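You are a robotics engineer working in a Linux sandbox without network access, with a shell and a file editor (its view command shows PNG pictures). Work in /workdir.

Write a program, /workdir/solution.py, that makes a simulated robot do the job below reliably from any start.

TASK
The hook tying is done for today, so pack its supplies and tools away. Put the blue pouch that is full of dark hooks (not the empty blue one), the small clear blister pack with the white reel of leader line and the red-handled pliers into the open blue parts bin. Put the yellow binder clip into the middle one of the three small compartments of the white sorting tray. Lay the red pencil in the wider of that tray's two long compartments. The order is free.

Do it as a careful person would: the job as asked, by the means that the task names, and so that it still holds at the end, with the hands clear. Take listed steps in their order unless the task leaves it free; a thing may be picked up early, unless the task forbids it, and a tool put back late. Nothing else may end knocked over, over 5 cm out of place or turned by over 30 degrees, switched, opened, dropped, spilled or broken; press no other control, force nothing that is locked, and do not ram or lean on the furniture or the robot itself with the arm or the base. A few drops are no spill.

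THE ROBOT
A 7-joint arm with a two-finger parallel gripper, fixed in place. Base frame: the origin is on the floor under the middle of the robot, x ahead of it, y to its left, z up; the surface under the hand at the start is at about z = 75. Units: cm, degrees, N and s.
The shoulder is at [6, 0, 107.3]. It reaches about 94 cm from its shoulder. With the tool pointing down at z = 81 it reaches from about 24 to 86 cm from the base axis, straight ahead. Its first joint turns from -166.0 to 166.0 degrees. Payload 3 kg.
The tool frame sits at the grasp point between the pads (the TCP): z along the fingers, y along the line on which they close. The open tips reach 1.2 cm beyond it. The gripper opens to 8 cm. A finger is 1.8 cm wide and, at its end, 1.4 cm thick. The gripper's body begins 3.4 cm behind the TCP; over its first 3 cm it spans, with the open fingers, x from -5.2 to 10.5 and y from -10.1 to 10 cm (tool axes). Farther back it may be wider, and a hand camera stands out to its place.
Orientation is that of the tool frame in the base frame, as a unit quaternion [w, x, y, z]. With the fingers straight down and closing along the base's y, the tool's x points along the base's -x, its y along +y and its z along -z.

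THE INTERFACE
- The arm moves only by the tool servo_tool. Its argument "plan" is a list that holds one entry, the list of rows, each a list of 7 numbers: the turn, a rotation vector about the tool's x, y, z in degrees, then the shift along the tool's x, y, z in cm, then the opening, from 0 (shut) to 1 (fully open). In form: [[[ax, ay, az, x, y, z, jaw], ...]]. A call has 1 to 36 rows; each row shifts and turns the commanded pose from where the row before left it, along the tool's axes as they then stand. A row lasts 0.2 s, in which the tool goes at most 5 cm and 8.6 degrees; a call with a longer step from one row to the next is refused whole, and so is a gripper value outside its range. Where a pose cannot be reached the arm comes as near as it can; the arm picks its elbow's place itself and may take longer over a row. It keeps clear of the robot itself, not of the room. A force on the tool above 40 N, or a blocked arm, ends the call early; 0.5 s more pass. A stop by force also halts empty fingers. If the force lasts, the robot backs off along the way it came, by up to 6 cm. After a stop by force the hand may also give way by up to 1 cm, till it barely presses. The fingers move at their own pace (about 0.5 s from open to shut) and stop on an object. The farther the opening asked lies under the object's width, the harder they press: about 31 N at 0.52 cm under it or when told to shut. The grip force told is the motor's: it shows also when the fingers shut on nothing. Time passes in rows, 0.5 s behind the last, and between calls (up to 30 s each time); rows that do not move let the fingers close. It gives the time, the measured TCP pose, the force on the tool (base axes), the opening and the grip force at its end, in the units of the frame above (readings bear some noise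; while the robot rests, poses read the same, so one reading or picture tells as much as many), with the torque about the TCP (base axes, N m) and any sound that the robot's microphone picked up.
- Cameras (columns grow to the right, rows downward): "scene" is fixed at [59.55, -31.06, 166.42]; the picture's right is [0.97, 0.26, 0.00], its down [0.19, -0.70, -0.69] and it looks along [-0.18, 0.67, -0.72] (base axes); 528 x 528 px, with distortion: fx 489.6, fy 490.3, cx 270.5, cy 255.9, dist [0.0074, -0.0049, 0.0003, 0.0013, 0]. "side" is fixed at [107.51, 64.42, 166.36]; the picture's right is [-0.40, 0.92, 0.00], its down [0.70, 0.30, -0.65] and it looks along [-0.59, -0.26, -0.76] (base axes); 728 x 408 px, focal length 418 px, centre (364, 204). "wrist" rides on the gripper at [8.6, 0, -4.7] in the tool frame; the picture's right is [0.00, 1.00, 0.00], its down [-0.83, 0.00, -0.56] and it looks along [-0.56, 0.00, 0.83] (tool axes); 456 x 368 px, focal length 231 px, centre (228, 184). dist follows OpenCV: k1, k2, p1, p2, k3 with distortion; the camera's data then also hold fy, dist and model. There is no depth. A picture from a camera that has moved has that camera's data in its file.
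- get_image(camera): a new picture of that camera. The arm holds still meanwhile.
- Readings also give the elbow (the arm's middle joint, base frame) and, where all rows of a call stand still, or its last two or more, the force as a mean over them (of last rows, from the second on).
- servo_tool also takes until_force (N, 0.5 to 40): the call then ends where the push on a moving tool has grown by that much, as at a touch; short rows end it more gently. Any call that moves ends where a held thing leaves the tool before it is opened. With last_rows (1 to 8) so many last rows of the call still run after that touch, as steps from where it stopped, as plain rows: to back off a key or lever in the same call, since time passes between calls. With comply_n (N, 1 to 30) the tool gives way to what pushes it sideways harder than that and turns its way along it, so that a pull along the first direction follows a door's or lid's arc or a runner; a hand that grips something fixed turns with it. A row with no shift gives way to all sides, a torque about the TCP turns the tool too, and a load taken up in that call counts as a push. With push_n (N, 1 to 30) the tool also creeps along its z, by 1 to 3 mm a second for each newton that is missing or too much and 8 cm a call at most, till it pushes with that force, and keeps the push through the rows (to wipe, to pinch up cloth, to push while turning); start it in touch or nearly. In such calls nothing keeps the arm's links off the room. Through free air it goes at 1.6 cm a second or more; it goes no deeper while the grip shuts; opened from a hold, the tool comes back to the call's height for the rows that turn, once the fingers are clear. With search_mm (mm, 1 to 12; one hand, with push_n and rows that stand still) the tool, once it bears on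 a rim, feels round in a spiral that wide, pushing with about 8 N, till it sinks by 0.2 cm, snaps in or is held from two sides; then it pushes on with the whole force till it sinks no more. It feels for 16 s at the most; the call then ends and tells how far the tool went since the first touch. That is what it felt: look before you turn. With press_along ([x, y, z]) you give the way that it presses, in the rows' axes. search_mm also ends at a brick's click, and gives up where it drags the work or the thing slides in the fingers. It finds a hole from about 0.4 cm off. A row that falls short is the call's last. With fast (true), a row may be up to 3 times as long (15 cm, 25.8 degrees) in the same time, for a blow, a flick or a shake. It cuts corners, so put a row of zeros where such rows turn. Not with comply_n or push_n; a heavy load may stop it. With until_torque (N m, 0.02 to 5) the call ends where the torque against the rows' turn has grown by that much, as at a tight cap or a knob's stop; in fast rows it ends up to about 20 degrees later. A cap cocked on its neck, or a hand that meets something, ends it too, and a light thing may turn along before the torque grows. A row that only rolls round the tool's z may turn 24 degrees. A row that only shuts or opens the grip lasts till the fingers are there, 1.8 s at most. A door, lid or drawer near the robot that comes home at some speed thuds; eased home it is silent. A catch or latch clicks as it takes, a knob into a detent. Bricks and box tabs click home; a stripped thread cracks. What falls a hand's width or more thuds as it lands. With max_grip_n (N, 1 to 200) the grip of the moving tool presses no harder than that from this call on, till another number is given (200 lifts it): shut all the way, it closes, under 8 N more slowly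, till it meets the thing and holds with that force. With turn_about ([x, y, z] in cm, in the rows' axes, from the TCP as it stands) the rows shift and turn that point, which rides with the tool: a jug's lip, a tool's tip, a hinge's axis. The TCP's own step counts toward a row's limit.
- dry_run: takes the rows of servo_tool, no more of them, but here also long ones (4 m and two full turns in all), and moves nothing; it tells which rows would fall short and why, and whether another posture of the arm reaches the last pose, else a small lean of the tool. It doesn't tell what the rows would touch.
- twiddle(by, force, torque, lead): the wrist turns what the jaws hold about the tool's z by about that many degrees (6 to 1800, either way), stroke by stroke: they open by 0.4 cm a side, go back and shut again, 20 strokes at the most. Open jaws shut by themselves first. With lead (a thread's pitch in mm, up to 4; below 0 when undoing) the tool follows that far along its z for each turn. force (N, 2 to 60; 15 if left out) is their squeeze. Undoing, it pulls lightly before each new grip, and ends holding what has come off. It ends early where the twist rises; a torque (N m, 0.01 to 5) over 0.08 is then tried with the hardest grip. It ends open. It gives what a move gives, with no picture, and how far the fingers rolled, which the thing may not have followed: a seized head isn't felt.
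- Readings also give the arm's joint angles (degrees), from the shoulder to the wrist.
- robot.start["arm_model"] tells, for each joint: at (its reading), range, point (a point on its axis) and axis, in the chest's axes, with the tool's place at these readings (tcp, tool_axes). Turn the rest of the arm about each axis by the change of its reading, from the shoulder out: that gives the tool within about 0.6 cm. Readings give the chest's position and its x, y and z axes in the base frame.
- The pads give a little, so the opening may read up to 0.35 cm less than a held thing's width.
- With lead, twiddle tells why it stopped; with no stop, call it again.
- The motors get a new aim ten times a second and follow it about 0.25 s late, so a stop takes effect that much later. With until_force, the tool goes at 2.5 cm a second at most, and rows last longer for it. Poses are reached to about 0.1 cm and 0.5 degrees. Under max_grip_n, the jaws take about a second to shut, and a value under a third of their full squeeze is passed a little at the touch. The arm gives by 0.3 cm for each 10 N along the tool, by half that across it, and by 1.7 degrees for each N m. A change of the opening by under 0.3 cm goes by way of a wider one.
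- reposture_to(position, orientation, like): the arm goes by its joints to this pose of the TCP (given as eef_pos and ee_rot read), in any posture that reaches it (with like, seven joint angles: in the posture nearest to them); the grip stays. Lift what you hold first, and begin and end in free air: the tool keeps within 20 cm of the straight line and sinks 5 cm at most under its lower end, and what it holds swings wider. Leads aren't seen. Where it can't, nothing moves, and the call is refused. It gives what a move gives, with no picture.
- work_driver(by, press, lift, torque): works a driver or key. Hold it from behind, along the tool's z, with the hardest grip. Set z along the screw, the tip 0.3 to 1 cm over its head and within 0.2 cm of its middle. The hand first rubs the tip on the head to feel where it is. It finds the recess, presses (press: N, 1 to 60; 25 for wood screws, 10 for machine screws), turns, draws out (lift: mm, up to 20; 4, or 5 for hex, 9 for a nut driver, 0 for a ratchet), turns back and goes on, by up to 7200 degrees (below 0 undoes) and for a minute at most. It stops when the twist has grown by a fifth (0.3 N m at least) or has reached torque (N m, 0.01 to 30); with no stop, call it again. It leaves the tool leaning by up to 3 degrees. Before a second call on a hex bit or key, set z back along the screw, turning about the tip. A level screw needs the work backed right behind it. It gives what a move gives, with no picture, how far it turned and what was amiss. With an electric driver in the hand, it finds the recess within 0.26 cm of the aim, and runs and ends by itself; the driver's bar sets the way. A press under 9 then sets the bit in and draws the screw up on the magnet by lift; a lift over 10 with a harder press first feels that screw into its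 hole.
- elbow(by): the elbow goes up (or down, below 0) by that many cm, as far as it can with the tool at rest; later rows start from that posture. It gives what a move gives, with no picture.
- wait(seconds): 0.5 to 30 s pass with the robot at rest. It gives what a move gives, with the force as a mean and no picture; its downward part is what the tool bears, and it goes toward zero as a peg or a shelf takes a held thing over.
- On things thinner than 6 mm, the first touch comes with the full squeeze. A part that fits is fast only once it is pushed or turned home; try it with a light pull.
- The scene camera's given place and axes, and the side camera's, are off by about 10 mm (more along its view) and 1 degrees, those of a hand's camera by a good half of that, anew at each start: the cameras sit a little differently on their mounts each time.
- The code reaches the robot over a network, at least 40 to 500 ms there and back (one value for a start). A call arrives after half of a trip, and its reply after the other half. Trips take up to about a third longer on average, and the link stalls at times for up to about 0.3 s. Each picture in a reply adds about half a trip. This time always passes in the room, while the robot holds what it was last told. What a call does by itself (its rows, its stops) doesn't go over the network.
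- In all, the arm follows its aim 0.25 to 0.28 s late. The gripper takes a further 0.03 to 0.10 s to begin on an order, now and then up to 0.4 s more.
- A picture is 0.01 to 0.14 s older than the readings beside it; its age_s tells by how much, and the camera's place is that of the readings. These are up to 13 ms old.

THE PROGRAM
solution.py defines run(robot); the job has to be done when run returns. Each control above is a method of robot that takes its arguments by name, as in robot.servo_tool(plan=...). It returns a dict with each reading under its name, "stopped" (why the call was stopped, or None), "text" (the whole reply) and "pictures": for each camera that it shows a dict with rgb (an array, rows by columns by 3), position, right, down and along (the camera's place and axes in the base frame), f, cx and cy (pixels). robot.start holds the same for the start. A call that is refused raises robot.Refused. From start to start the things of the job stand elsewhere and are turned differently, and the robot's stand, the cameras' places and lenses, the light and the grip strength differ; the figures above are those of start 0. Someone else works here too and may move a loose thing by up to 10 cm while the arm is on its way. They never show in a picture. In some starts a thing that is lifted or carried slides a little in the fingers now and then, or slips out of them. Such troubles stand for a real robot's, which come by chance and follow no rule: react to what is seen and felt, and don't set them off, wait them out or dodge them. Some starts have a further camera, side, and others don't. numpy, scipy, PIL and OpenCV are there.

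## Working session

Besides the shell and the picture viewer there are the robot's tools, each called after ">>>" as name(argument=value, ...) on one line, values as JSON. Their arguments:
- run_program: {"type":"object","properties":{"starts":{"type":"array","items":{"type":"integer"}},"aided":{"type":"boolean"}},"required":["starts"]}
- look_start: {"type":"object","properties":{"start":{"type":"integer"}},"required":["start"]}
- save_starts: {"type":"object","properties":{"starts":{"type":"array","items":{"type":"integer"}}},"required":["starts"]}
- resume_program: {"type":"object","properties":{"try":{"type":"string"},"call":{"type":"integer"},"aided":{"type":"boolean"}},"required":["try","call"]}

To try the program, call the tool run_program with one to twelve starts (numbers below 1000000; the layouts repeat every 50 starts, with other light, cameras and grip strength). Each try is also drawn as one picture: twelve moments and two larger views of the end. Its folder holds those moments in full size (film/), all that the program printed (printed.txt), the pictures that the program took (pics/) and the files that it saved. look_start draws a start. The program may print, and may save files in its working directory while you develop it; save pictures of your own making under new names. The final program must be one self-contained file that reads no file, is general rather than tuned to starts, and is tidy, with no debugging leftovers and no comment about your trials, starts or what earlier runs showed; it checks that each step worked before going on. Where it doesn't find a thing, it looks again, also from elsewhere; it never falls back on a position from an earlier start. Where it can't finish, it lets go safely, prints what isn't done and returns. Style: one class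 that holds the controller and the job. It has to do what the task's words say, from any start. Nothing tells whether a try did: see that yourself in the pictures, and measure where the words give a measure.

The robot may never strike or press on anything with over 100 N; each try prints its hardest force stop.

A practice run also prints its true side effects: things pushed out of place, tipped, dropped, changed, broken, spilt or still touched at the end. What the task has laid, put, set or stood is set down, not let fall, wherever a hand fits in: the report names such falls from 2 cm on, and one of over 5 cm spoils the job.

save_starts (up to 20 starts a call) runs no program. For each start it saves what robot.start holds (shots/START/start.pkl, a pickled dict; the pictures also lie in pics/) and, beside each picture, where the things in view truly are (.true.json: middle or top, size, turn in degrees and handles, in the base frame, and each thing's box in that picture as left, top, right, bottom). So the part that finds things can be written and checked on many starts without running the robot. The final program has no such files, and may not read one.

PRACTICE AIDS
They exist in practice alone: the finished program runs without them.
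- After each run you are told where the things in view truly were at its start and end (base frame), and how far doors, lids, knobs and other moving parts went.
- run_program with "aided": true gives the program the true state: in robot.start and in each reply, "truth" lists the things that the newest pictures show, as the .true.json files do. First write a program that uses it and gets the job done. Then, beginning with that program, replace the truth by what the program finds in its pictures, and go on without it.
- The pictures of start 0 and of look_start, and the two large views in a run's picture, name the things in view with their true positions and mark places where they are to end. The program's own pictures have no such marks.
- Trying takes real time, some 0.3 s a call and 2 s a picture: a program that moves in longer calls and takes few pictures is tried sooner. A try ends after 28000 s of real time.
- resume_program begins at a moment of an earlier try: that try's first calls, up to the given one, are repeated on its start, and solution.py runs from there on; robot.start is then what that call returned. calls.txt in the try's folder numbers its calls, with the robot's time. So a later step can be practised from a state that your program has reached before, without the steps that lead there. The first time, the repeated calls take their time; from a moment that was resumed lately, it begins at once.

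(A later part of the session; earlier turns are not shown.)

```bash
cd /workdir && wc -l dev/main.py && sed -n 1,420p dev/main.py
```

```text
893 dev/main.py
"""Packs the hook-tying things away: pliers, line pack and hook pouch into the blue bin,
the binder clip and the pencil into their compartments of the sorting tray.

Lengths are in cm and angles in degrees, in the robot's base frame. The pose of a thing is
(x, y, z of what it rests on, yaw). Things are found by matching simple shape models to
the pictures; grips and places are chosen by trying the hand's shape against what stands around.
"""
import itertools
from types import SimpleNamespace

import cv2
import numpy as np
from scipy import fft
from scipy.optimize import least_squares, minimize
from scipy.spatial.transform import Rotation

TABLE = 75.0
SHOULDER = np.array([6.0, 0.0, 107.3])
DOWN = np.diag([-1.0, 1.0, -1.0])
CAMERA_AT = np.array([8.6, 0.0, -4.7])
CAMERA_TILT = 34.0
FULL_GAP = 8.0
TIP = 1.23
HOVER = 9.0
REACH = 71.0
WRIST_UNDERSIDE = np.array([(x, y, -6.0) for x in np.linspace(-5, 5, 8) for y in np.linspace(-5, 5, 8)])
RED, YELLOW, BLUE, LIGHT, SOLID, GREY, DARK, THIN, UNSEEN = range(9)

# What the hand must keep clear of, as blocks (x0, x1, y0, y1, height) in each thing's own frame.
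BLOCKS = {
    'bin': [(-7.5, -6.8, -11.8, 11.8, 12.5), (6.8, 7.5, -11.8, 11.8, 12.5),
            (-7.5, 7.5, 10.0, 11.8, 12.5), (-7.5, 7.5, -11.8, -11.0, 6.9),
            (-7.5, 7.5, -11.8, 11.8, 0.4)],
    'tray': [(-13.0, 13.0, -8.5, -7.4, 3.5), (-13.0, 13.0, 7.4, 8.5, 3.5),
             (-13.0, -11.8, -8.5, 8.5, 3.5), (11.8, 13.0, -8.5, 8.5, 3.5),
             (-13.0, 13.0, -0.25, 0.2, 3.2), (-13.0, 13.0, 3.95, 4.4, 3.2),
             (-4.1, -3.65, -8.5, 0.0, 3.2), (3.65, 4.1, -8.5, 0.0, 3.2),
             (-13.0, 13.0, -8.5, 8.5, 0.4)],
    'pliers': [(-8.6, 1.6, -2.7, 2.7, 1.6), (1.6, 8.6, -1.3, 1.3, 1.4)],
    'pack': [(-3.1, 3.1, -4.4, 4.4, 1.9)],
    'pouch': [(-5.2, 5.2, -6.8, 4.5, 1.5)],
    'clip': [(-1.1, 3.4, -1.25, 1.25, 2.0)],
    'pencil': [(-8.6, 8.6, -0.4, 0.4, 0.8)],
}

# Where each thing goes: the container, and the compartment as (x0, x1, y0, y1) in its frame.
BIN_INSIDE = (-6.8, 6.8, -11.0, 11.0)
GOALS = {
    'pliers': ('bin', BIN_INSIDE),
    'pack': ('bin', BIN_INSIDE),
    'pouch': ('bin', BIN_INSIDE),
    'clip': ('tray', (-3.65, 3.65, -7.4, -0.25)),
    'pencil': ('tray', (-11.8, 11.8, 0.2, 3.95)),
}

# For each thing: the finger gaps that mean it is held, and how far to open to let it go.
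HOLDS = {'pliers': ((3.8, 6.4), 1.2), 'pack': ((5.0, 6.6), 1.0), 'pouch': ((0.12, 5.0), 4.0),
         'clip': ((1.6, 2.9), 0.6), 'pencil': ((0.4, 1.2), 1.2)}
# The match above which a close view surely shows the thing, and what else could pass for it.
SURE = {'bin': 0.7, 'tray': 0.8, 'pliers': 0.62, 'pack': 0.68, 'pouch': 0.7, 'clip': 0.55, 'pencil': 0.6}
LOOKALIKES = {'pencil': ('pliers',), 'pouch': ('bin',)}
# The colour class, and its least area, that shows a thing lying in its compartment.
SIGNS = {'pliers': (RED, 12), 'pack': (LIGHT, 28), 'pouch': (DARK, 8), 'clip': (YELLOW, 2), 'pencil': (RED, 6)}


def spin(axis, angle):
    """Rotation matrix about the x (0), y (1) or z (2) axis."""
    c, s = np.cos(np.radians(angle)), np.sin(np.radians(angle))
    i, j = (axis + 1) % 3, (axis + 2) % 3
    m = np.eye(3)
    m[i, i], m[i, j], m[j, i], m[j, j] = c, -s, s, c
    return m


def to_base(points, pose):
    return np.asarray(points, float) @ spin(2, pose[3]).T + pose[:3]


def to_local(points, pose):
    return (np.asarray(points, float) - pose[:3]) @ spin(2, pose[3])


def lattice(x0, x1, y0, y1, z0, z1, step):
    """Points that fill a box, its faces included."""
    axes = [np.linspace(a, b, int(np.ceil(abs(b - a) / step)) + 1)
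            for a, b in ((x0, x1), (y0, y1), (z0, z1))]
    return np.stack(np.meshgrid(*axes), -1).reshape(-1, 3)


def ramp(value, low, high):
    return np.clip((value - low) / (high - low), 0.0, 1.0)


def bearing(point):
    return np.degrees(np.arctan2(point[1] - SHOULDER[1], point[0] - SHOULDER[0]))


def polar(radius, angle, z):
    return np.array([*(SHOULDER + spin(2, angle)[:, 0] * radius)[:2], z])


def wrap(angle):
    return (angle + 180.0) % 360.0 - 180.0


class Packer:
    """The arm's controller and the job. A step that doesn't work raises RuntimeError."""

    def __init__(self, robot):
        self.robot = robot
        self.read(robot.start)
        self.aim = (self.pos, self.rot)
        self.jaw = FULL_GAP
        self.load = np.empty((0, 3))
        self.mount = np.zeros(6)
        self.looks = {name: self.appearance(name) for name in BLOCKS}
        self.body = self.body_points()
        self.where = {}
        self.tall = []
        self.overview = []
        self.close_view = None
        self.packed = set()

    # ------------------------------------------------------------------ the arm

    def read(self, reply):
        w, x, y, z = reply['ee_rot']
        self.pos = np.array(reply['eef_pos'], float)
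        self.rot = Rotation.from_quat([x, y, z, w]).as_matrix()
        self.gap = reply['finger_gap']
        self.joints = reply['joint angles']

    @staticmethod
    def hand(yaw, pitch=0.0, roll=0.0):
        """Tool axes with the fingers down; the camera is on the side away from yaw, and pitch raises it."""
        return spin(2, yaw) @ DOWN @ spin(1, pitch) @ spin(0, roll)

    @staticmethod
    def state_of(pos, rot):
        """A tool pose as (x, y, z, lean about x, lean about y, yaw), the yaw within the wrist's range."""
        axis = np.cross((0, 0, -1.0), rot[:, 2])
        lean = axis * np.arccos(np.clip(-rot[2, 2], -1, 1)) / max(np.linalg.norm(axis), 1e-9)
        level = Rotation.from_rotvec(-lean).as_matrix() @ rot @ DOWN
        middle = bearing(pos) + 45
        yaw = middle + wrap(np.degrees(np.arctan2(level[1, 0], level[0, 0])) - middle)
        return np.array([*pos, *np.degrees(lean[:2]), yaw])

    def pose_of(self, state):
        lean = Rotation.from_rotvec((*state[3:5], 0), degrees=True).as_matrix()
        return state[:3], lean @ self.hand(state[5])

    @staticmethod
    def posture(pos, rot):
        """How the arm stands, elbow up, for a tool pose: the wrist's centre, its distance from the
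        shoulder, the upper arm's lean and the angles of the last two joints."""
        down = rot[:, 2]
        flange = pos - 20.7 * down
        forearm = flange - SHOULDER
        for _ in range(3):
            back = (forearm @ down) * down - forearm
            back /= max(np.linalg.norm(back), 1e-6)
            wrist = flange + 8.8 * back
            out = wrist - SHOULDER
            span, level = np.linalg.norm(out), np.hypot(out[0], out[1])
            slope = np.arctan2(out[2], level)
            upper = slope + np.arccos(np.clip((span ** 2 - 477.8) / (65.32 * span), -1, 1))
            lower = slope - np.arccos(np.clip((span ** 2 + 477.8) / (78.6 * span), -1, 1)) - 0.21
            forearm = np.array([*(out[:2] * np.cos(lower) / level), np.sin(lower)])
        bend = np.degrees(np.arccos(np.clip(forearm @ down, -1, 1))) * np.sign(back @ (SHOULDER - flange))
        return SimpleNamespace(wrist=wrist, span=span, lean=75.4 - np.degrees(upper), bend=bend,
                               roll=-np.degrees(np.arctan2(back @ rot[:, 1], back @ rot[:, 0])))

    def spare_reach(self, pos, rot):
        return REACH - self.posture(pos, rot).span

    def reachable(self, pos, rot):
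        arm = self.posture(pos, rot)
        turn = bearing(pos) - self.state_of(pos, rot)[5]
        return (26 < arm.span <= REACH and arm.bend > 12 and -195 < turn < 105
                and -195 < turn + wrap(arm.roll - turn) < 105)

    def follow(self, states, speed=22.0, touch=None):
        """Moves through some states, easing in and out. With touch (N), tells if it met something."""
        states = np.vstack([self.state_of(*self.aim), *states])
        steps = np.diff(states, axis=0)
        effort = np.maximum(np.linalg.norm(steps[:, :3], axis=1) / (0.2 * speed),
                            np.linalg.norm(steps[:, 3:], axis=1) / 7.0) + 1e-6
        count = int(np.ceil(effort.sum())) + 2
        pace = np.minimum(3, np.minimum(np.arange(count) + 1, count - np.arange(count)))
        marks = np.cumsum(pace) / pace.sum() * effort.sum()
        path = np.array([np.interp(marks, np.r_[0, np.cumsum(effort)], column) for column in states.T]).T
        for first in range(0, count, 36):
            poses = [self.aim] + [self.pose_of(state) for state in path[first:first + 36]]
            rows = [[*Rotation.from_matrix(r0.T @ r1).as_rotvec(degrees=True).tolist(),
                     *(r0.T @ (p1 - p0)).tolist(), float(self.jaw / FULL_GAP)]
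                    for (p0, r0), (p1, r1) in zip(poses, poses[1:])]
            reply = self.robot.servo_tool(plan=[rows], **({'until_force': touch} if touch else {}))
            self.read(reply)
            self.aim = poses[-1]
            turn_error = Rotation.from_matrix(self.rot.T @ self.aim[1]).magnitude()
            error = max(np.linalg.norm(self.pos - self.aim[0]), 20 * turn_error)
            if reply['stopped'] and 'as much as was asked' in reply['stopped']:
                self.aim = (np.array([*self.aim[0][:2], self.pos[2]]), self.aim[1])
                return True
            if error > 0.45:
                self.aim = (self.pos, self.rot)
            if reply['stopped'] or error > 1.5:
                raise RuntimeError(reply['stopped'] or 'the arm fell short')
        return False

    def move(self, pos, rot=None, **options):
        return self.follow([self.state_of(pos, self.aim[1] if rot is None else rot)], **options)

    def rise(self, height, **options):
        return self.move(self.aim[0] + (0, 0, height), **options)

    def set_jaw(self, opening):
        self.jaw = min(opening, FULL_GAP)
        row = [0, 0, 0, 0, 0, 0, float(self.jaw / FULL_GAP)]
        self.read(self.robot.servo_tool(plan=[[row] * 3]))

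    # ------------------------------------------------------------------ keeping clear

    @staticmethod
    def finger_points(opening):
        """Points on each of the two fingers, in the tool's frame."""
        sections = ((TIP, 1.34), (-0.6, 1.34), (-1.0, 1.62), (-1.4, 1.9), (-1.8, 2.17),
                    (-2.2, 2.44), (-3.4, 2.44))
        finger = np.vstack([lattice(-0.9, 0.9, opening / 2, opening / 2 + thick, z, z, 0.95)
                            for z, thick in sections])
        return finger, finger * (1, -1, 1)

    @staticmethod
    def body_points():
        """Points on the underside of the gripper's body, camera and flange, in the tool's frame."""
        plates = [(-1.8, 1.8, -10.2, 10.2, -3.4), (-2.4, 2.4, -10.2, 10.2, -8.0),
                  (-5.3, -2.9, -1.7, 1.7, -4.3), (-5.3, -2.9, -1.7, 1.7, -8.0),
                  (7.4, 10.8, -1.5, 1.5, -5.0), (3.1, 10.8, -1.5, 1.5, -7.0),
                  (-4.3, 4.3, -8.8, 4.3, -10.6), (-4.5, 4.5, -4.5, 4.5, -17.0)]
        return np.vstack([lattice(x0, x1, y0, y1, z, z, 1.3) for x0, x1, y0, y1, z in plates])

    def obstacles(self, skip=None):
        """All known blocks, as rows of (x, y, z, yaw, x0, x1, y0, y1, height)."""
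        rows = [(*pose, *block) for name, pose in self.where.items()
                if name != skip and name not in self.packed for block in BLOCKS[name]]
        return np.array(rows + [(*pose, *block) for pose, block in self.tall]).reshape(-1, 9)

    @staticmethod
    def ground(points, blocks, margin):
        """The height of what stands under some points, or within a margin beside them."""
        c, s = np.cos(np.radians(blocks[:, 3])), np.sin(np.radians(blocks[:, 3]))
        dx, dy = points[:, :1] - blocks[:, 0], points[:, 1:2] - blocks[:, 1]
        x, y = c * dx + s * dy, c * dy - s * dx
        over = ((x > blocks[:, 4] - margin) & (x < blocks[:, 5] + margin)
                & (y > blocks[:, 6] - margin) & (y < blocks[:, 7] + margin))
        return np.where(over, blocks[:, 2] + blocks[:, 8], TABLE).max(1, initial=TABLE)

    def lowest(self, pos, rot, points, blocks, margin):
        """How low the TCP can come down at a place before the wrist or some points of the tool land."""
        wrist = self.posture(pos, rot).wrist + WRIST_UNDERSIDE
        points = np.vstack([points @ rot.T + pos, wrist])
        return pos[2] + (self.ground(points, blocks, margin) - points[:, 2]).max()

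    def travel(self, pos, rot, skip=None):
        """Goes to a pose, rising on the way as far as the hand and its load need."""
        start, goal = self.state_of(*self.aim), self.state_of(pos, rot)
        count = int(max(np.linalg.norm((goal - start)[:2]) / 2, np.abs(goal - start)[3:].max() / 8)) + 2
        path = np.linspace(start, goal, count)
        points = np.vstack([self.body, *self.finger_points(max(self.jaw, self.gap)), self.load])
        blocks = self.obstacles(skip)
        for state in path:
            at, axes = self.pose_of(state)
            while self.spare_reach(at, axes) < 0:
                at[:2] -= spin(2, bearing(at))[:2, 0] * 0.5
            over_table = TABLE + 4.5 - (points @ axes[2]).min()
            state[2] = max(state[2], over_table, self.lowest(at, axes, points, blocks, 2.5) + 2.0)
        height = np.minimum(np.maximum.accumulate(path[:, 2]), np.maximum.accumulate(path[::-1, 2])[::-1])
        padded = np.pad(height, 1, 'edge')
        path[:, 2] = np.maximum(padded[:-2], np.maximum(height, padded[2:]))
        self.follow([*path, goal], speed=15.0 if len(self.load) else 22.0)
        if abs(self.joints[2]) > 25:
            self.read(self.robot.elbow(by=20))

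    def look_at(self, point, distance, tilt=CAMERA_TILT, yaw=None):
        """Takes a picture of a point; with the full tilt the camera looks straight down."""
        now = self.state_of(*self.aim)[5] if yaw is None else yaw
        options = []
        for heading, pitch in itertools.product(now + np.arange(-180, 180, 10), {tilt, 22, 10, 0}):
            rot = self.hand(heading, pitch)
            pos = point[:3] - rot @ (spin(1, -CAMERA_TILT)[:, 2] * distance + CAMERA_AT)
            if self.reachable(pos, rot) and pos[2] > TABLE + 14:
                arm = self.posture(pos, rot)
                cramp = max(0, 15 - arm.lean) + max(0, 35 - arm.bend) / 2
                options.append((abs(self.state_of(pos, rot)[5] - now) / 12 + abs(pitch - tilt) + cramp, pos, rot))
        if not options:
            nearer = polar(np.clip(np.hypot(*(point[:3] - SHOULDER)[:2]) - 4, 35, 90), bearing(point), point[2])
            return self.look_at(nearer, distance + 1, tilt, yaw)
        self.travel(*min(options, key=lambda option: option[0])[1:])
        return self.snap()

    # ------------------------------------------------------------------ pictures

    def view_of(self, picture, on_wrist):
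        """A picture as maps of colour classes, with its camera and the hand masked out."""
        rgb = picture['rgb'].astype(np.float32)
        top, low = rgb.max(2), rgb.min(2)
        neutral = (low > 90) & (top < 245) & (top < 1.4 * low)
        if neutral.sum() > 300:
            cast = np.median(rgb[neutral] / rgb[neutral].mean(1, keepdims=True), 0)
            rgb /= cast
        r, g, b = cv2.split(rgb)
        cloth, white = np.percentile(rgb.max(2), [12, 98])
        level = (rgb.max(2) - cloth) / max(white - cloth, 120.0)
        maps = np.zeros((*r.shape, UNSEEN + 1), np.float32)
        maps[..., RED] = ramp((r - np.maximum(g, b)) / (r + 25), 0.15, 0.35)
        maps[..., YELLOW] = ramp((np.minimum(r, g) - b - 0.7 * np.abs(r - g)) / (g + 25), 0.09, 0.26)
        maps[..., BLUE] = ramp((b - (r + g) / 2) / (b + 40), 0.25, 0.42)
        maps[..., SOLID] = ramp(level, 0.13, 0.36)
        maps[..., LIGHT] = maps[..., SOLID] * (1 - maps[..., [RED, YELLOW, BLUE]].max(2))
        maps[..., GREY] = (rgb.mean(2) - cloth) / max(white - cloth, 120.0)
        maps[..., DARK] = 1 - np.maximum(ramp(level, 0.2, 0.45), maps[..., BLUE])
        around = cv2.medianBlur(picture['rgb'][..., 1].copy(), 9)
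        maps[..., THIN] = ramp(np.abs(picture['rgb'][..., 1] - around.astype(np.float32)), 5, 25)
        blank = np.eye(UNSEEN + 1)[UNSEEN]
        maps[[0, -1]] = maps[:, [0, -1]] = blank
        view = SimpleNamespace(
            maps=maps, on_wrist=on_wrist, eye=np.array(picture['position'], float),
            axes=np.array([picture[k] for k in ('right', 'down', 'along')], float),
            focal=np.array([picture['f'], picture.get('fy', picture['f'])]),
            centre=np.array([picture['cx'], picture['cy']]), dist=picture.get('dist'))
        if on_wrist:
            hidden = np.zeros(r.shape, np.uint8)
            for part in [*self.finger_points(self.gap), self.load]:
                part = part @ self.rot.T + self.pos
                part = part[(part - view.eye) @ view.axes[2] > 1.0]
                if len(part):
                    hull = cv2.convexHull(self.project(view, part).astype(np.int32))
                    cv2.fillConvexPoly(hidden, hull, 1)
            hidden[-12:] = 1
            pad = 15 if self.mount.any() else 45
            maps[cv2.dilate(hidden, np.ones((pad, pad), np.uint8)) > 0] = blank
        return view

    def snap(self, camera='wrist'):
        picture = self.robot.get_image(camera=camera)['pictures'][camera]
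        return self.view_of(picture, camera == 'wrist')

    def camera_of(self, view, mount=None):
        """Place and axes of a view's camera, corrected for how it sits on the wrist."""
        if not view.on_wrist:
            return view.eye, view.axes
        mount = self.mount if mount is None else mount
        return (view.eye + mount[:3] @ view.axes,
                Rotation.from_rotvec(mount[3:], degrees=True).as_matrix() @ view.axes)

    def project(self, view, points):
        eye, axes = self.camera_of(view)
        q = (points - eye) @ axes.T
        xy = q[..., :2] / np.maximum(q[..., 2:], 1e-3)
        if view.dist is not None:
            rr = np.minimum((xy ** 2).sum(-1, keepdims=True), 1.0)
            xy = xy * (1 + rr * (view.dist[0] + rr * (view.dist[1] + rr * view.dist[4])))
        return np.clip(xy * view.focal + view.centre, -5000, 5000)

    def sample(self, view, points):
        """The view's colour classes at points in space."""
        pixels = np.clip(self.project(view, points), 0, np.array(view.maps.shape[1::-1]) - 1.001)
        whole = pixels.astype(int)
        col, row = whole[..., 0], whole[..., 1]
        part = (pixels - whole).astype(np.float32)
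        a, b = part[..., :1], part[..., 1:]
        return ((view.maps[row, col] * (1 - a) + view.maps[row, col + 1] * a) * (1 - b)
                + (view.maps[row + 1, col] * (1 - a) + view.maps[row + 1, col + 1] * a) * b)

    # ------------------------------------------------------------------ finding things

    @staticmethod
    def appearance(name):
        """How a thing looks: groups of (colour class, weight, points in its frame)."""
        step = 0.5 if name in ('bin', 'tray') else 0.3 if name == 'pouch' else 0.15
        grid = lattice(-16.5, 16.5, -16.5, 16.5, 0, 0, step)
        x, y = grid[:, 0], grid[:, 1]

        def box(x0, x1, y0, y1):
            return np.maximum(np.maximum(x0 - x, x - x1), np.maximum(y0 - y, y - y1))

        def band(colour, weight, distance, near, far, z):
            return colour, weight, grid[(distance > near) & (distance <= far)] + (0, 0, z)

        def patch(colour, weight, distance, z, inner=9.0, outer=0.9):
            return [band(colour, weight, distance, -inner, 0, z),
                    band(colour, -weight, distance, 0, outer, z)]

        if name == 'bin':
            rim = box(-7.5, 7.5, -11.8, 11.8)
            return [band(BLUE, 1.0, rim, -9, 0, 12.5), band(BLUE, -1.0, rim, 0, 2.5, 12.5)]
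        if name == 'tray':
            return patch(LIGHT, 1.0, box(-13, 13, -8.5, 8.5), 3.4, outer=2.0)
        if name == 'pliers':
            middle = np.interp(x, (-8.6, -5.0, -1.5, 1.6), (2.05, 2.02, 1.75, 1.3))
            handles = np.maximum(np.abs(np.abs(y) - middle) - 0.77, box(-8.6, 1.6, -9, 9))
            head = box(3.2, 8.3, -0.75, 0.75)
            return [*patch(RED, 0.8, handles, 0.9), band(LIGHT, 0.2, head, -9, 0, 1.0),
                    band(RED, -0.5, head, -9, 0, 1.0)]
        if name == 'pack':
            card, reel = box(-3.1, 3.1, -4.4, 4.4), np.hypot(x, y)
            return [band(LIGHT, 0.8, card, -1.0, 0, 0.3), band(SOLID, -1.0, card, 0, 1.0, 0.3),
                    band(LIGHT, 0.2, reel, -1, 1.8, 1.7)]
        if name == 'pouch':
            film, lump = box(-5.2, 5.2, -6.8, 4.5), np.hypot(x, y)
            return [*patch(BLUE, 0.8, film, 0.8, 1.2, 1.2), band(DARK, 0.4, lump, -1, 2.6, 1.4),
                    band(SOLID, -0.3, lump, -1, 2.6, 1.4)]
        if name == 'clip':
            wires, beside = box(1.7, 3.4, -0.8, 0.8), box(-3.4, 3.4, -3.4, 3.4)
            beside[(box(-1.7, 1.7, -1.9, 1.9) < 0) | (box(0, 4, -1.2, 1.2) < 0)] = 9
            return [*patch(YELLOW, 0.9, box(-1.13, 1.13, -1.3, 1.3), 0.9),
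                    band(THIN, 0.3, wires, -9, 0, 1.0), band(THIN, -0.3, beside, -9, 0, 1.0)]
        return [*patch(RED, 0.55, box(-6.7, 6.7, -0.4, 0.4), 0.4),
                *patch(SOLID, 0.45, box(-8.5, 8.5, -0.4, 0.4), 0.4)]
```

```bash
cd /workdir && sed -n 420,800p dev/main.py
```

```text
    def search(self, name, view, centre, radius, rest=TABLE):
        """The best few (score, pose) for a thing within a radius of a point, in one view."""
        groups = self.looks[name]
        step = 0.6 if name in ('bin', 'tray') else 0.4 if name == 'pouch' else 0.25
        half = int(max(np.hypot(*p[:, :2].T).max() for _, _, p in groups) / step) + 2
        size = fft.next_fast_len(2 * (int(radius / step) + half), real=True)
        u, v = np.meshgrid(*[(np.arange(size) - size // 2) * step] * 2)
        height = rest + groups[0][2][0, 2]
        maps = self.sample(view, np.dstack([u + centre[0], v + centre[1], np.full(u.shape, height)]))
        used = sorted({colour for colour, _, _ in groups} | {UNSEEN})
        spectra = fft.rfft2(maps[..., used].transpose(2, 0, 1))
        best, yaws = np.full(u.shape, -9.0), np.zeros(u.shape)
        period = 360 if name in ('pliers', 'pouch', 'clip') else 180
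        for yaw in range(0, period, {'pencil': 4, 'clip': 15}.get(name, 7)):
            kernels = np.zeros((len(used), size, size), np.float32)
            for colour, weight, points in groups:
                col, row = -np.rint((points @ spin(2, yaw).T)[:, :2] / step).astype(int).T
                np.add.at(kernels[used.index(colour)], (row, col), weight / len(points))
                np.add.at(kernels[-1], (row, col), 0.6 * min(weight, 0) / len(points))
            score = fft.irfft2((spectra * fft.rfft2(kernels)).sum(0), u.shape)
            yaws[score > best] = yaw
            best = np.maximum(best, score)
        best[np.hypot(u, v) > radius] = -9
        found = []
        for _ in range(3):
            at = np.unravel_index(best.argmax(), best.shape)
            found.append((best[at], np.array([u[at] + centre[0], v[at] + centre[1], rest, yaws[at]])))
            best[np.hypot(u - u[at], v - v[at]) < 0.6 * half * step + 2] = -9
        return found

    def refine(self, name, views, pose):
        """Fits a thing's look closely to some views, and its height if two show it; gives (score, pose)."""
        terms = []
        for view in views:
            groups = [(c, w, p[self.sample(view, to_base(p, pose))[:, UNSEEN] < 0.01], len(p))
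                      for c, w, p in self.looks[name]]
            if all(len(p) > 0.4 * whole for _, _, p, whole in groups):
                terms.append((view, np.vstack([p for _, _, p, _ in groups]),
                              np.concatenate([np.full(len(p), c) for c, _, p, _ in groups]),
                              np.concatenate([np.full(len(p), w / len(p)) for _, w, p, _ in groups])))
        if not terms:
            return 0.0, pose

        stiffness = 0.02 if len(terms) > 1 else 0.5

        def misfit(trial):
            scores = [self.sample(view, to_base(points, trial))[np.arange(len(points)), colours] @ weights
                      for view, points, colours, weights in terms]
            return stiffness * abs(trial[2] - pose[2]) - np.mean(scores)

        simplex = np.vstack([pose, pose + np.diag([0.4, 0.4, 0.4, 4.0])])
        fit = minimize(misfit, pose, method='Nelder-Mead',
                       options=dict(initial_simplex=simplex, xatol=0.03, fatol=1e-3, maxfev=250))
        return -fit.fun, fit.x

    @staticmethod
    def outline(name):
        """Points on a container's upper edges, and their outward normals."""
        a, b, z, corner = (7.55, 11.8, 12.5, 1.5) if name == 'bin' else (13.0, 8.5, 3.4, 2.5)
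        front = 6.9 if name == 'bin' else z
        sides = [(lattice(corner - a, a - corner, b, b, z, z, 0.7), (0, 1, 0)),
                 (lattice(corner - a, a - corner, -b, -b, front, front, 0.7), (0, -1, 0)),
                 (lattice(a, a, corner - b, b - corner, z, z, 0.7), (1, 0, 0)),
                 (lattice(-a, -a, corner - b, b - corner, z, z, 0.7), (-1, 0, 0))]
        return (np.vstack([p for p, _ in sides]),
                np.vstack([np.tile(n, (len(p), 1)) for p, n in sides]).astype(float))

    def edges(self, name, view, pose, reach):
        """Looks for a container's edge across each outline point: rays, and which are seen and found."""
        points, normals = self.outline(name)
        t = np.arange(-reach - 0.4, reach + 0.41, 0.04)
        lines = to_base(points[:, None] + normals[:, None] * t[:, None], pose)
        maps = self.sample(view, lines)
        profile = maps[..., BLUE if name == 'bin' else GREY]
        drop = -np.gradient(cv2.GaussianBlur(profile, (0, 0), 2, sigmaY=0.01), axis=1) / 0.04
        peak = (drop * (np.abs(t) <= reach)).argmax(1)
        strength = drop[np.arange(len(peak)), peak]
        weights = np.clip(drop - 0.4 * strength[:, None], 0, None) * (np.abs(t - t[peak, None]) < 0.4) + 1e-9
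        spots = (lines * weights[..., None]).sum(1) / weights.sum(1)[:, None]
        eye, axes = self.camera_of(view)
        to_eye = to_local(eye, pose) - points
        overhang = 0.2 if name == 'tray' else -0.05
        seen = (maps[..., UNSEEN].max(1) < 0.01) & ((to_eye * normals).sum(1) < overhang * to_eye[:, 2])
        return (spots - eye) @ axes.T, seen, seen & (strength > 0.35)

    def fit_container(self, name, views, pose, calibrate=False):
        """Fits the bin's or tray's edges to views, if asked with the wrist camera's mount.
        Gives (share of the edges in sight that fit, pose)."""
        points, normals = self.outline(name)
        pose = np.array([pose[0], pose[1], TABLE, pose[3]])
        for reach in (2.0, 1.2, 0.7, 0.4):
            sightings = [self.edges(name, view, pose, reach) for view in views]
            before = pose

            def offsets(x):
                mount = x[3:] if calibrate else self.mount
                out = []
                for view, (rays, _, found) in zip(views, sightings):
                    eye, axes = self.camera_of(view, mount)
                    rays = rays[found] @ axes
                    spots = eye + rays * ((TABLE + points[found, 2] - eye[2]) / rays[:, 2])[:, None]
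                    local = to_local(spots, (x[0], x[1], TABLE, x[2]))
                    out.append(((local - points[found]) * normals[found]).sum(1))
                return np.concatenate([*out, 0.01 * (x[:3] - before[[0, 1, 3]]), 0.05 * x[3:]])

            guess = np.r_[pose[[0, 1, 3]], self.mount if calibrate else []]
            fit = least_squares(offsets, guess, loss='cauchy', f_scale=reach / 8)
            pose = np.array([fit.x[0], fit.x[1], TABLE, fit.x[2]])
            if calibrate:
                self.mount = fit.x[3:]
        fitting = np.abs(fit.fun[:-len(guess)]) < 0.3
        facing = np.vstack([normals[found] for _, _, found in sightings])[fitting]
        if np.abs(facing).sum(0)[:2].min() < 5:
            return 0.0, pose
        return fitting.sum() / sum(seen.sum() for _, seen, _ in sightings), pose

    def divider_contrast(self, view, pose):
        """How clearly the tray's two short dividers show where this pose puts them."""
        strip = lattice(-6.0, 6.0, -6.0, -1.5, 3.0, 3.0, 0.15)
        grey = self.sample(view, to_base(strip, pose))[:, GREY].reshape(-1, len(np.unique(strip[:, 0])))
        slope = np.abs(np.gradient(np.median(grey, 0)))
        near = np.abs(np.abs(np.unique(strip[:, 0])) - 3.9) < 0.9
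        return slope[near].mean() / 0.15

    def match(self, name, view, centre, radius, rest=TABLE):
        """The best (score, pose) of a thing near a point, in a close view."""
        results = []
        for score, pose in self.search(name, view, centre, radius, rest)[:2]:
            turned = pose + (0, 0, 0, 180)
            if score < 0.2:
                results.append((0.0, pose))
            elif name == 'bin':
                results += [self.fit_container(name, [view], p) for p in (pose, turned)]
            elif name == 'tray':
                score, pose = self.fit_container(name, [view], pose)
                sides = [(self.divider_contrast(view, p), p) for p in (pose, pose + (0, 0, 0, 180))]
                (other, _), (contrast, pose) = sorted(sides, key=lambda side: side[0])
                results.append((score * (contrast > max(0.12, 3 * other)), pose))
            else:
                results.append(self.refine(name, [view], pose))
        return max(results, key=lambda result: result[0])

    def find_tall_things(self, views, centre):
        """Blocks for light things near a point that stand as high as the hand's body.
        A column holds one if it is seen light, all the way up, from every side."""
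        step = 0.5
        u, v = np.meshgrid(*[np.arange(-24, 24.1, step)] * 2)
        misses, votes, top_views = np.zeros(u.shape), np.zeros(u.shape), np.zeros(u.shape)
        for view, z in itertools.product(views, (3.0, 6.0, 9.0, 11.0)):
            maps = self.sample(view, np.dstack([u + centre[0], v + centre[1], np.full(u.shape, TABLE + z)]))
            seen = maps[..., UNSEEN] < 0.01
            light = cv2.morphologyEx(maps[..., LIGHT], cv2.MORPH_CLOSE, np.ones((3, 3), np.uint8))
            misses += seen & (light < 0.3)
            votes += seen
            top_views += seen * (z > 10)
        filled = ((misses <= 0.04 * votes) & (top_views >= 3)).astype(np.uint8)
        blocks = []
        for contour in cv2.findContours(filled, cv2.RETR_EXTERNAL, cv2.CHAIN_APPROX_NONE)[0]:
            (col, row), (a, b), yaw = cv2.minAreaRect(contour)
            if cv2.contourArea(contour) * step ** 2 > 4:
                a, b = (a + 2) * step / 2, (b + 2) * step / 2
                pose = np.array([centre[0] - 24 + col * step, centre[1] - 24 + row * step, TABLE, yaw])
                blocks.append((pose, (-a, a, -b, b, 12.6)))
        return blocks

    def sweep(self):
        """Looks over the table from above and with the fixed cameras; gives (view, its middle, radius)."""
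        scene = self.robot.start['pictures']['scene']
        along = np.array(scene['along'])
        middle = bearing(scene['position'] + along * (TABLE - scene['position'][2]) / along[2])
        angles = middle + np.array([-24, 4, 32, 60])
        if bearing(self.pos) > angles.mean():
            angles = angles[::-1]
        views = []
        for angle in angles:
            spot = polar(60, angle, TABLE)
            views.append((self.look_at(spot, 48, 28, angle + 90), spot, 38))
        fixed = [camera for camera in self.robot.start['pictures'] if camera != 'wrist']
        return views + [(self.snap(camera), polar(58, middle + 12, TABLE), 62) for camera in fixed]

    def claimed(self, name, pose):
        """Whether a place lies on another thing that could be mistaken for this one."""
        others = [(self.where[other], other) for other in LOOKALIKES.get(name, ()) if other in self.where]
        return any((np.abs(to_local(pose[:3], at)[:2]) < np.abs(BLOCKS[other])[:, :4].max(0)[1::2] + 0.5).all()
                   for at, other in others)

    def candidates(self, name, views):
        """Likely poses of a thing in wide views, the best first."""
        found = [(score - 0.1 * (not view.on_wrist), pose) for view, spot, radius in views
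                 for score, pose in self.search(name, view, spot, radius) if score > 0.35]
        distinct = []
        for _, pose in sorted(found, key=lambda item: -item[0]):
            if not self.claimed(name, pose) and all(np.hypot(*(pose - p)[:2]) > 8 for p in distinct):
                distinct.append(pose)
        return distinct[:3]

    def inspect(self, name, guess):
        """Looks closely near a guess, if need be from other sides too; gives the thing's pose or None."""
        distance = {'bin': 36, 'tray': 29, 'pouch': 29}.get(name, 26)
        yaw = None
        for tilt in (CAMERA_TILT, 15, CAMERA_TILT, 15):
            view = self.look_at(np.array([*guess[:2], TABLE]), distance + 3 * (tilt < 20), tilt, yaw)
            score, pose = self.match(name, view, guess, 14)
            if score < 0.3 and yaw is not None:
                return None
            if score > SURE[name] and np.hypot(*(pose - guess)[:2]) < 5:
                self.close_view = view
                return pose
            if score > 0.3 and np.hypot(*(pose - guess)[:2]) >= 5:
                guess = pose
            else:
                yaw = self.state_of(*self.aim)[5]
                yaw += 80 if yaw < bearing(guess) + 45 else -80
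        return None

    def find(self, name):
        """Finds a thing where it was last seen, else wherever the wide views show it."""
        def guesses():
            if name in self.where:
                yield self.where[name]
            yield from self.candidates(name, self.overview)
            self.overview = self.sweep()
            yield from self.candidates(name, self.overview)

        tried = []
        for guess in guesses():
            if sum(np.hypot(*(guess - other)[:2]) < 4 for other in tried) < 2:
                tried.append(guess)
                pose = self.inspect(name, guess)
                if pose is not None:
                    self.where[name] = pose
                    return pose
        raise RuntimeError(f'the {name} was not found')

    def survey(self):
        """Finds the containers and the things, and calibrates the wrist camera on the tray."""
        self.overview = self.sweep()
        tray = self.find('tray')
        views = [self.close_view] + [view for view, _, _ in self.overview if view.on_wrist]
        views += [self.look_at(tray, 28, 12, bearing(tray) + turn) for turn in (170, -10)]
        self.where['tray'] = self.fit_container('tray', views, tray, calibrate=True)[1]
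        for name in ('bin', *GOALS):
            for pose in self.candidates(name, self.overview)[:1]:
                self.where[name] = pose
        pouch = self.find('pouch')
        outward = spin(2, bearing(pouch))
        views = [self.close_view] + [view for view, _, _ in self.overview if view.on_wrist]
        for offset, tilt, turn in (((4, 15, 0), 25, 180), ((4, -15, 0), 25, 180), ((4, 0, 0), 0, 0)):
            views.append(self.look_at(pouch[:3] + outward @ offset, 42, tilt, bearing(pouch) + turn))
        self.tall = self.find_tall_things(views, pouch)
        self.find('bin')

    # ------------------------------------------------------------------ choosing grips and places

    @staticmethod
    def grips(name):
        """Ways to take a thing: spot in its frame, the hand's heading to it, and the twist by
        which the closing fingers turn it; the opening to come with; and how much worse the way is."""
        if name == 'pliers':
            spots = [((x, 0), heading, cost) for x, cost in ((-1.5, 0), (-0.3, 2), (-2.8, 2))
                     for heading in (0, 180)]
            twists = (0, 15, -15, 30, -30)
        elif name == 'pack':
            spots = [((0, 0), heading, 0 if heading % 180 else 5) for heading in (0, 90, 180, 270)]
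            twists = (0, 15, -15)
        elif name == 'pouch':
            spots = [((0, -0.5), heading, 3 * abs(np.cos(np.radians(heading)))) for heading in range(0, 360, 15)]
            twists = (0,)
        elif name == 'clip':
            spots = [((0, 0), heading, 0) for heading in (0, 180)]
            twists = (0, 20, -20)
        else:
            spots = [((x, 0), heading, 1.5 * (6.2 - abs(x)) + 0.5 * (x * (heading - 90) > 0))
                     for x in (-6.2, -4.5, 0, 4.5, 6.2) for heading in (0, 180)]
            twists = (0, 15, -15, 30, -30, 45, -45)
        for (spot, heading, cost), twist in itertools.product(spots, twists):
            opening = {'clip': 4.6, 'pencil': 2.6 + abs(twist) / 25}.get(name, FULL_GAP)
            yield spot, heading, twist, opening, cost + abs(twist) / 5

    def grip_pose(self, grip, pose):
        """The tool's pose for a grip on a thing, with the fingertips on what the thing rests on."""
        rot = self.hand(pose[3] + grip.heading + grip.twist, grip.pitch, grip.roll)
        pos = to_base((*grip.spot, 0), pose) - 0.75 * rot[:, 2]
        pos[2] = pose[2] - (np.vstack(self.finger_points(grip.opening)) @ rot[2]).min()
        return pos, rot

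    def load_of(self, name, grip):
        """Points of a thing in the tool's frame, once the fingers have squared it up."""
        if name == 'pouch':
            return lattice(-5.0, 5.0, -3.5, 3.5, 0.0, 6.0, 1.8) @ spin(1, grip.pitch)
        square = SimpleNamespace(**{**vars(grip), 'twist': 0})
        pos, rot = self.grip_pose(square, np.zeros(4))
        points = np.vstack([lattice(x0, x1, y0, y1, z, z, 1.0)
                            for x0, x1, y0, y1, top in BLOCKS[name] for z in (0, top)])
        return (points - pos) @ rot

    def choose_grip(self, name, failed):
        """The best grip that is in reach, keeps clear of everything and allows putting the thing away."""
        pose, blocks = self.where[name], self.obstacles(name)
        pitches = {'pencil': (0, 10, 20, 28, 35, -10), 'pouch': (0, 8, 16)}.get(name, (0, 10, 20, -10))
        options = []
        for (spot, heading, twist, opening, cost), pitch, roll in itertools.product(
                self.grips(name), pitches, (0, 6, -6)):
            grip = SimpleNamespace(spot=spot, heading=heading, twist=twist, pitch=pitch, roll=roll,
                                   opening=opening)
            pos, rot = self.grip_pose(grip, pose)
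            if self.reachable(pos, rot) and self.reachable(pos + (0, 0, HOVER), rot):
                cost += abs(pitch) / 6 + abs(roll) / 2 + 4 * failed.count((spot, heading, twist))
                options.append((cost + max(0.0, 1.5 - self.spare_reach(pos, rot)), grip, pos, rot))
        clear = []
        for cost, grip, pos, rot in sorted(options, key=lambda option: option[0]):
            if len(clear) >= 12 and cost > sorted(c for c, _ in clear)[11]:
                break
            points = np.vstack([self.body + (0, 0, 0.4), *self.finger_points(grip.opening)])
            for margin, penalty in ((2.0, 0), (1.1, 3), (0.5, 9)):
                if self.lowest(pos, rot, points, blocks, margin) < pos[2] + 0.3:
                    clear.append((cost + penalty, grip))
                    break
        for _, grip in sorted(clear, key=lambda option: option[0])[:12]:
            if self.choose_place(name, grip) is not None:
                return grip
        raise RuntimeError(f'there is no room to grip the {name}')

    def choose_place(self, name, grip):
        """The tool's pose that brings a held thing lowest into its compartment, or None."""
        container, (x0, x1, y0, y1) = GOALS[name]
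        home, blocks, load = self.where[container], self.obstacles(name), self.load_of(name, grip)
        width, play = HOLDS[name]
        points = np.vstack([self.body, *self.finger_points(np.mean(width) + play),
                            load if name != 'pouch' else np.empty((0, 3))])
        if container == 'bin':
            shifts = list(itertools.product((0, 1.3, -1.3), (-0.5, -2.5)))
            leans = itertools.product((0, 10, -10, 20, -20), (0, 10, -10))
        else:
            shifts = [(0, 0)]
            leans = itertools.product((0, 5, -5, 8, -8, 11, -11, 20), {0, -grip.roll})
        best = None
        for heading, (pitch, roll) in itertools.product((0, 90, 180, 270), leans):
            rot = self.hand(home[3] + heading, grip.pitch + pitch, grip.roll + roll)
            spread = load @ rot.T @ spin(2, home[3])
            low, high = spread.min(0), spread.max(0)
            for shift in shifts:
                at = np.array([(x0 + x1) / 2 + shift[0], (y0 + y1) / 2 + shift[1], 8.0]) - (low + high) / 2
                room = min(*(at + low)[:2] - (x0, y0), *(x1, y1) - (at + high)[:2])
                pos = to_base(at, home)
                if room < 0.6 or self.spare_reach(pos, rot) < -2:
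                    continue
                pos[2] = self.lowest(pos, rot, points, blocks, 0.4 if container == 'tray' else 0.6) + 0.3
                cost = (pos[2] + spread[:, 2].mean() + (abs(pitch) + abs(roll)) / (40 if name == 'pencil' else 8)
                        + 0.5 * np.hypot(*shift) / 1.3 * (name != 'pack') + max(0.0, 1.8 - room)
                        + 0.004 * abs(self.state_of(pos, rot)[5] - bearing(pos) - 45))
                if (best is None or cost < best[0]) and self.reachable(pos, rot) and \
                        self.reachable(pos + (0, 0, 10), rot) and pos[2] < TABLE + BLOCKS[container][0][4] + 2:
                    best = (cost, pos, rot)
        return None if best is None else best[1:]

    # ------------------------------------------------------------------ the job

    def pick(self, name, grip):
        """Comes down on a thing, making sure on the way that it is still there, and lifts it."""
        pose, views = self.where[name], [self.close_view]
        pos, rot = self.grip_pose(grip, pose)
        self.jaw = grip.opening
        self.travel(pos + (0, 0, HOVER), rot)
        for height in (3.0, 1.0):
            view = self.snap()
            score, now = self.refine(name, [view], pose)
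            if score < 0.6 * SURE[name] or np.hypot(*(now - pose)[:2]) > 2.5 or abs(now[3] - pose[3]) > 15:
                raise RuntimeError(f'the {name} has moved')
            if height > 2:
                pose = self.where[name] = self.refine(name, views + [view], pose)[1]
                pos, rot = self.grip_pose(grip, pose)
            touched = self.move(pos + (0, 0, height), rot, speed=10.0, touch=3.0 if height < 2 else None)
        touched = touched or self.move(pos - (0, 0, 1.2), speed=1.0, touch=3.0)
        if self.pos[2] > pos[2] + BLOCKS[name][0][4]:
            raise RuntimeError(f'a finger landed on something beside the {name}')
        if touched and name != 'pouch':
            self.rise(0.15)
        self.set_jaw(0.0)
        self.check_hold(name)
```

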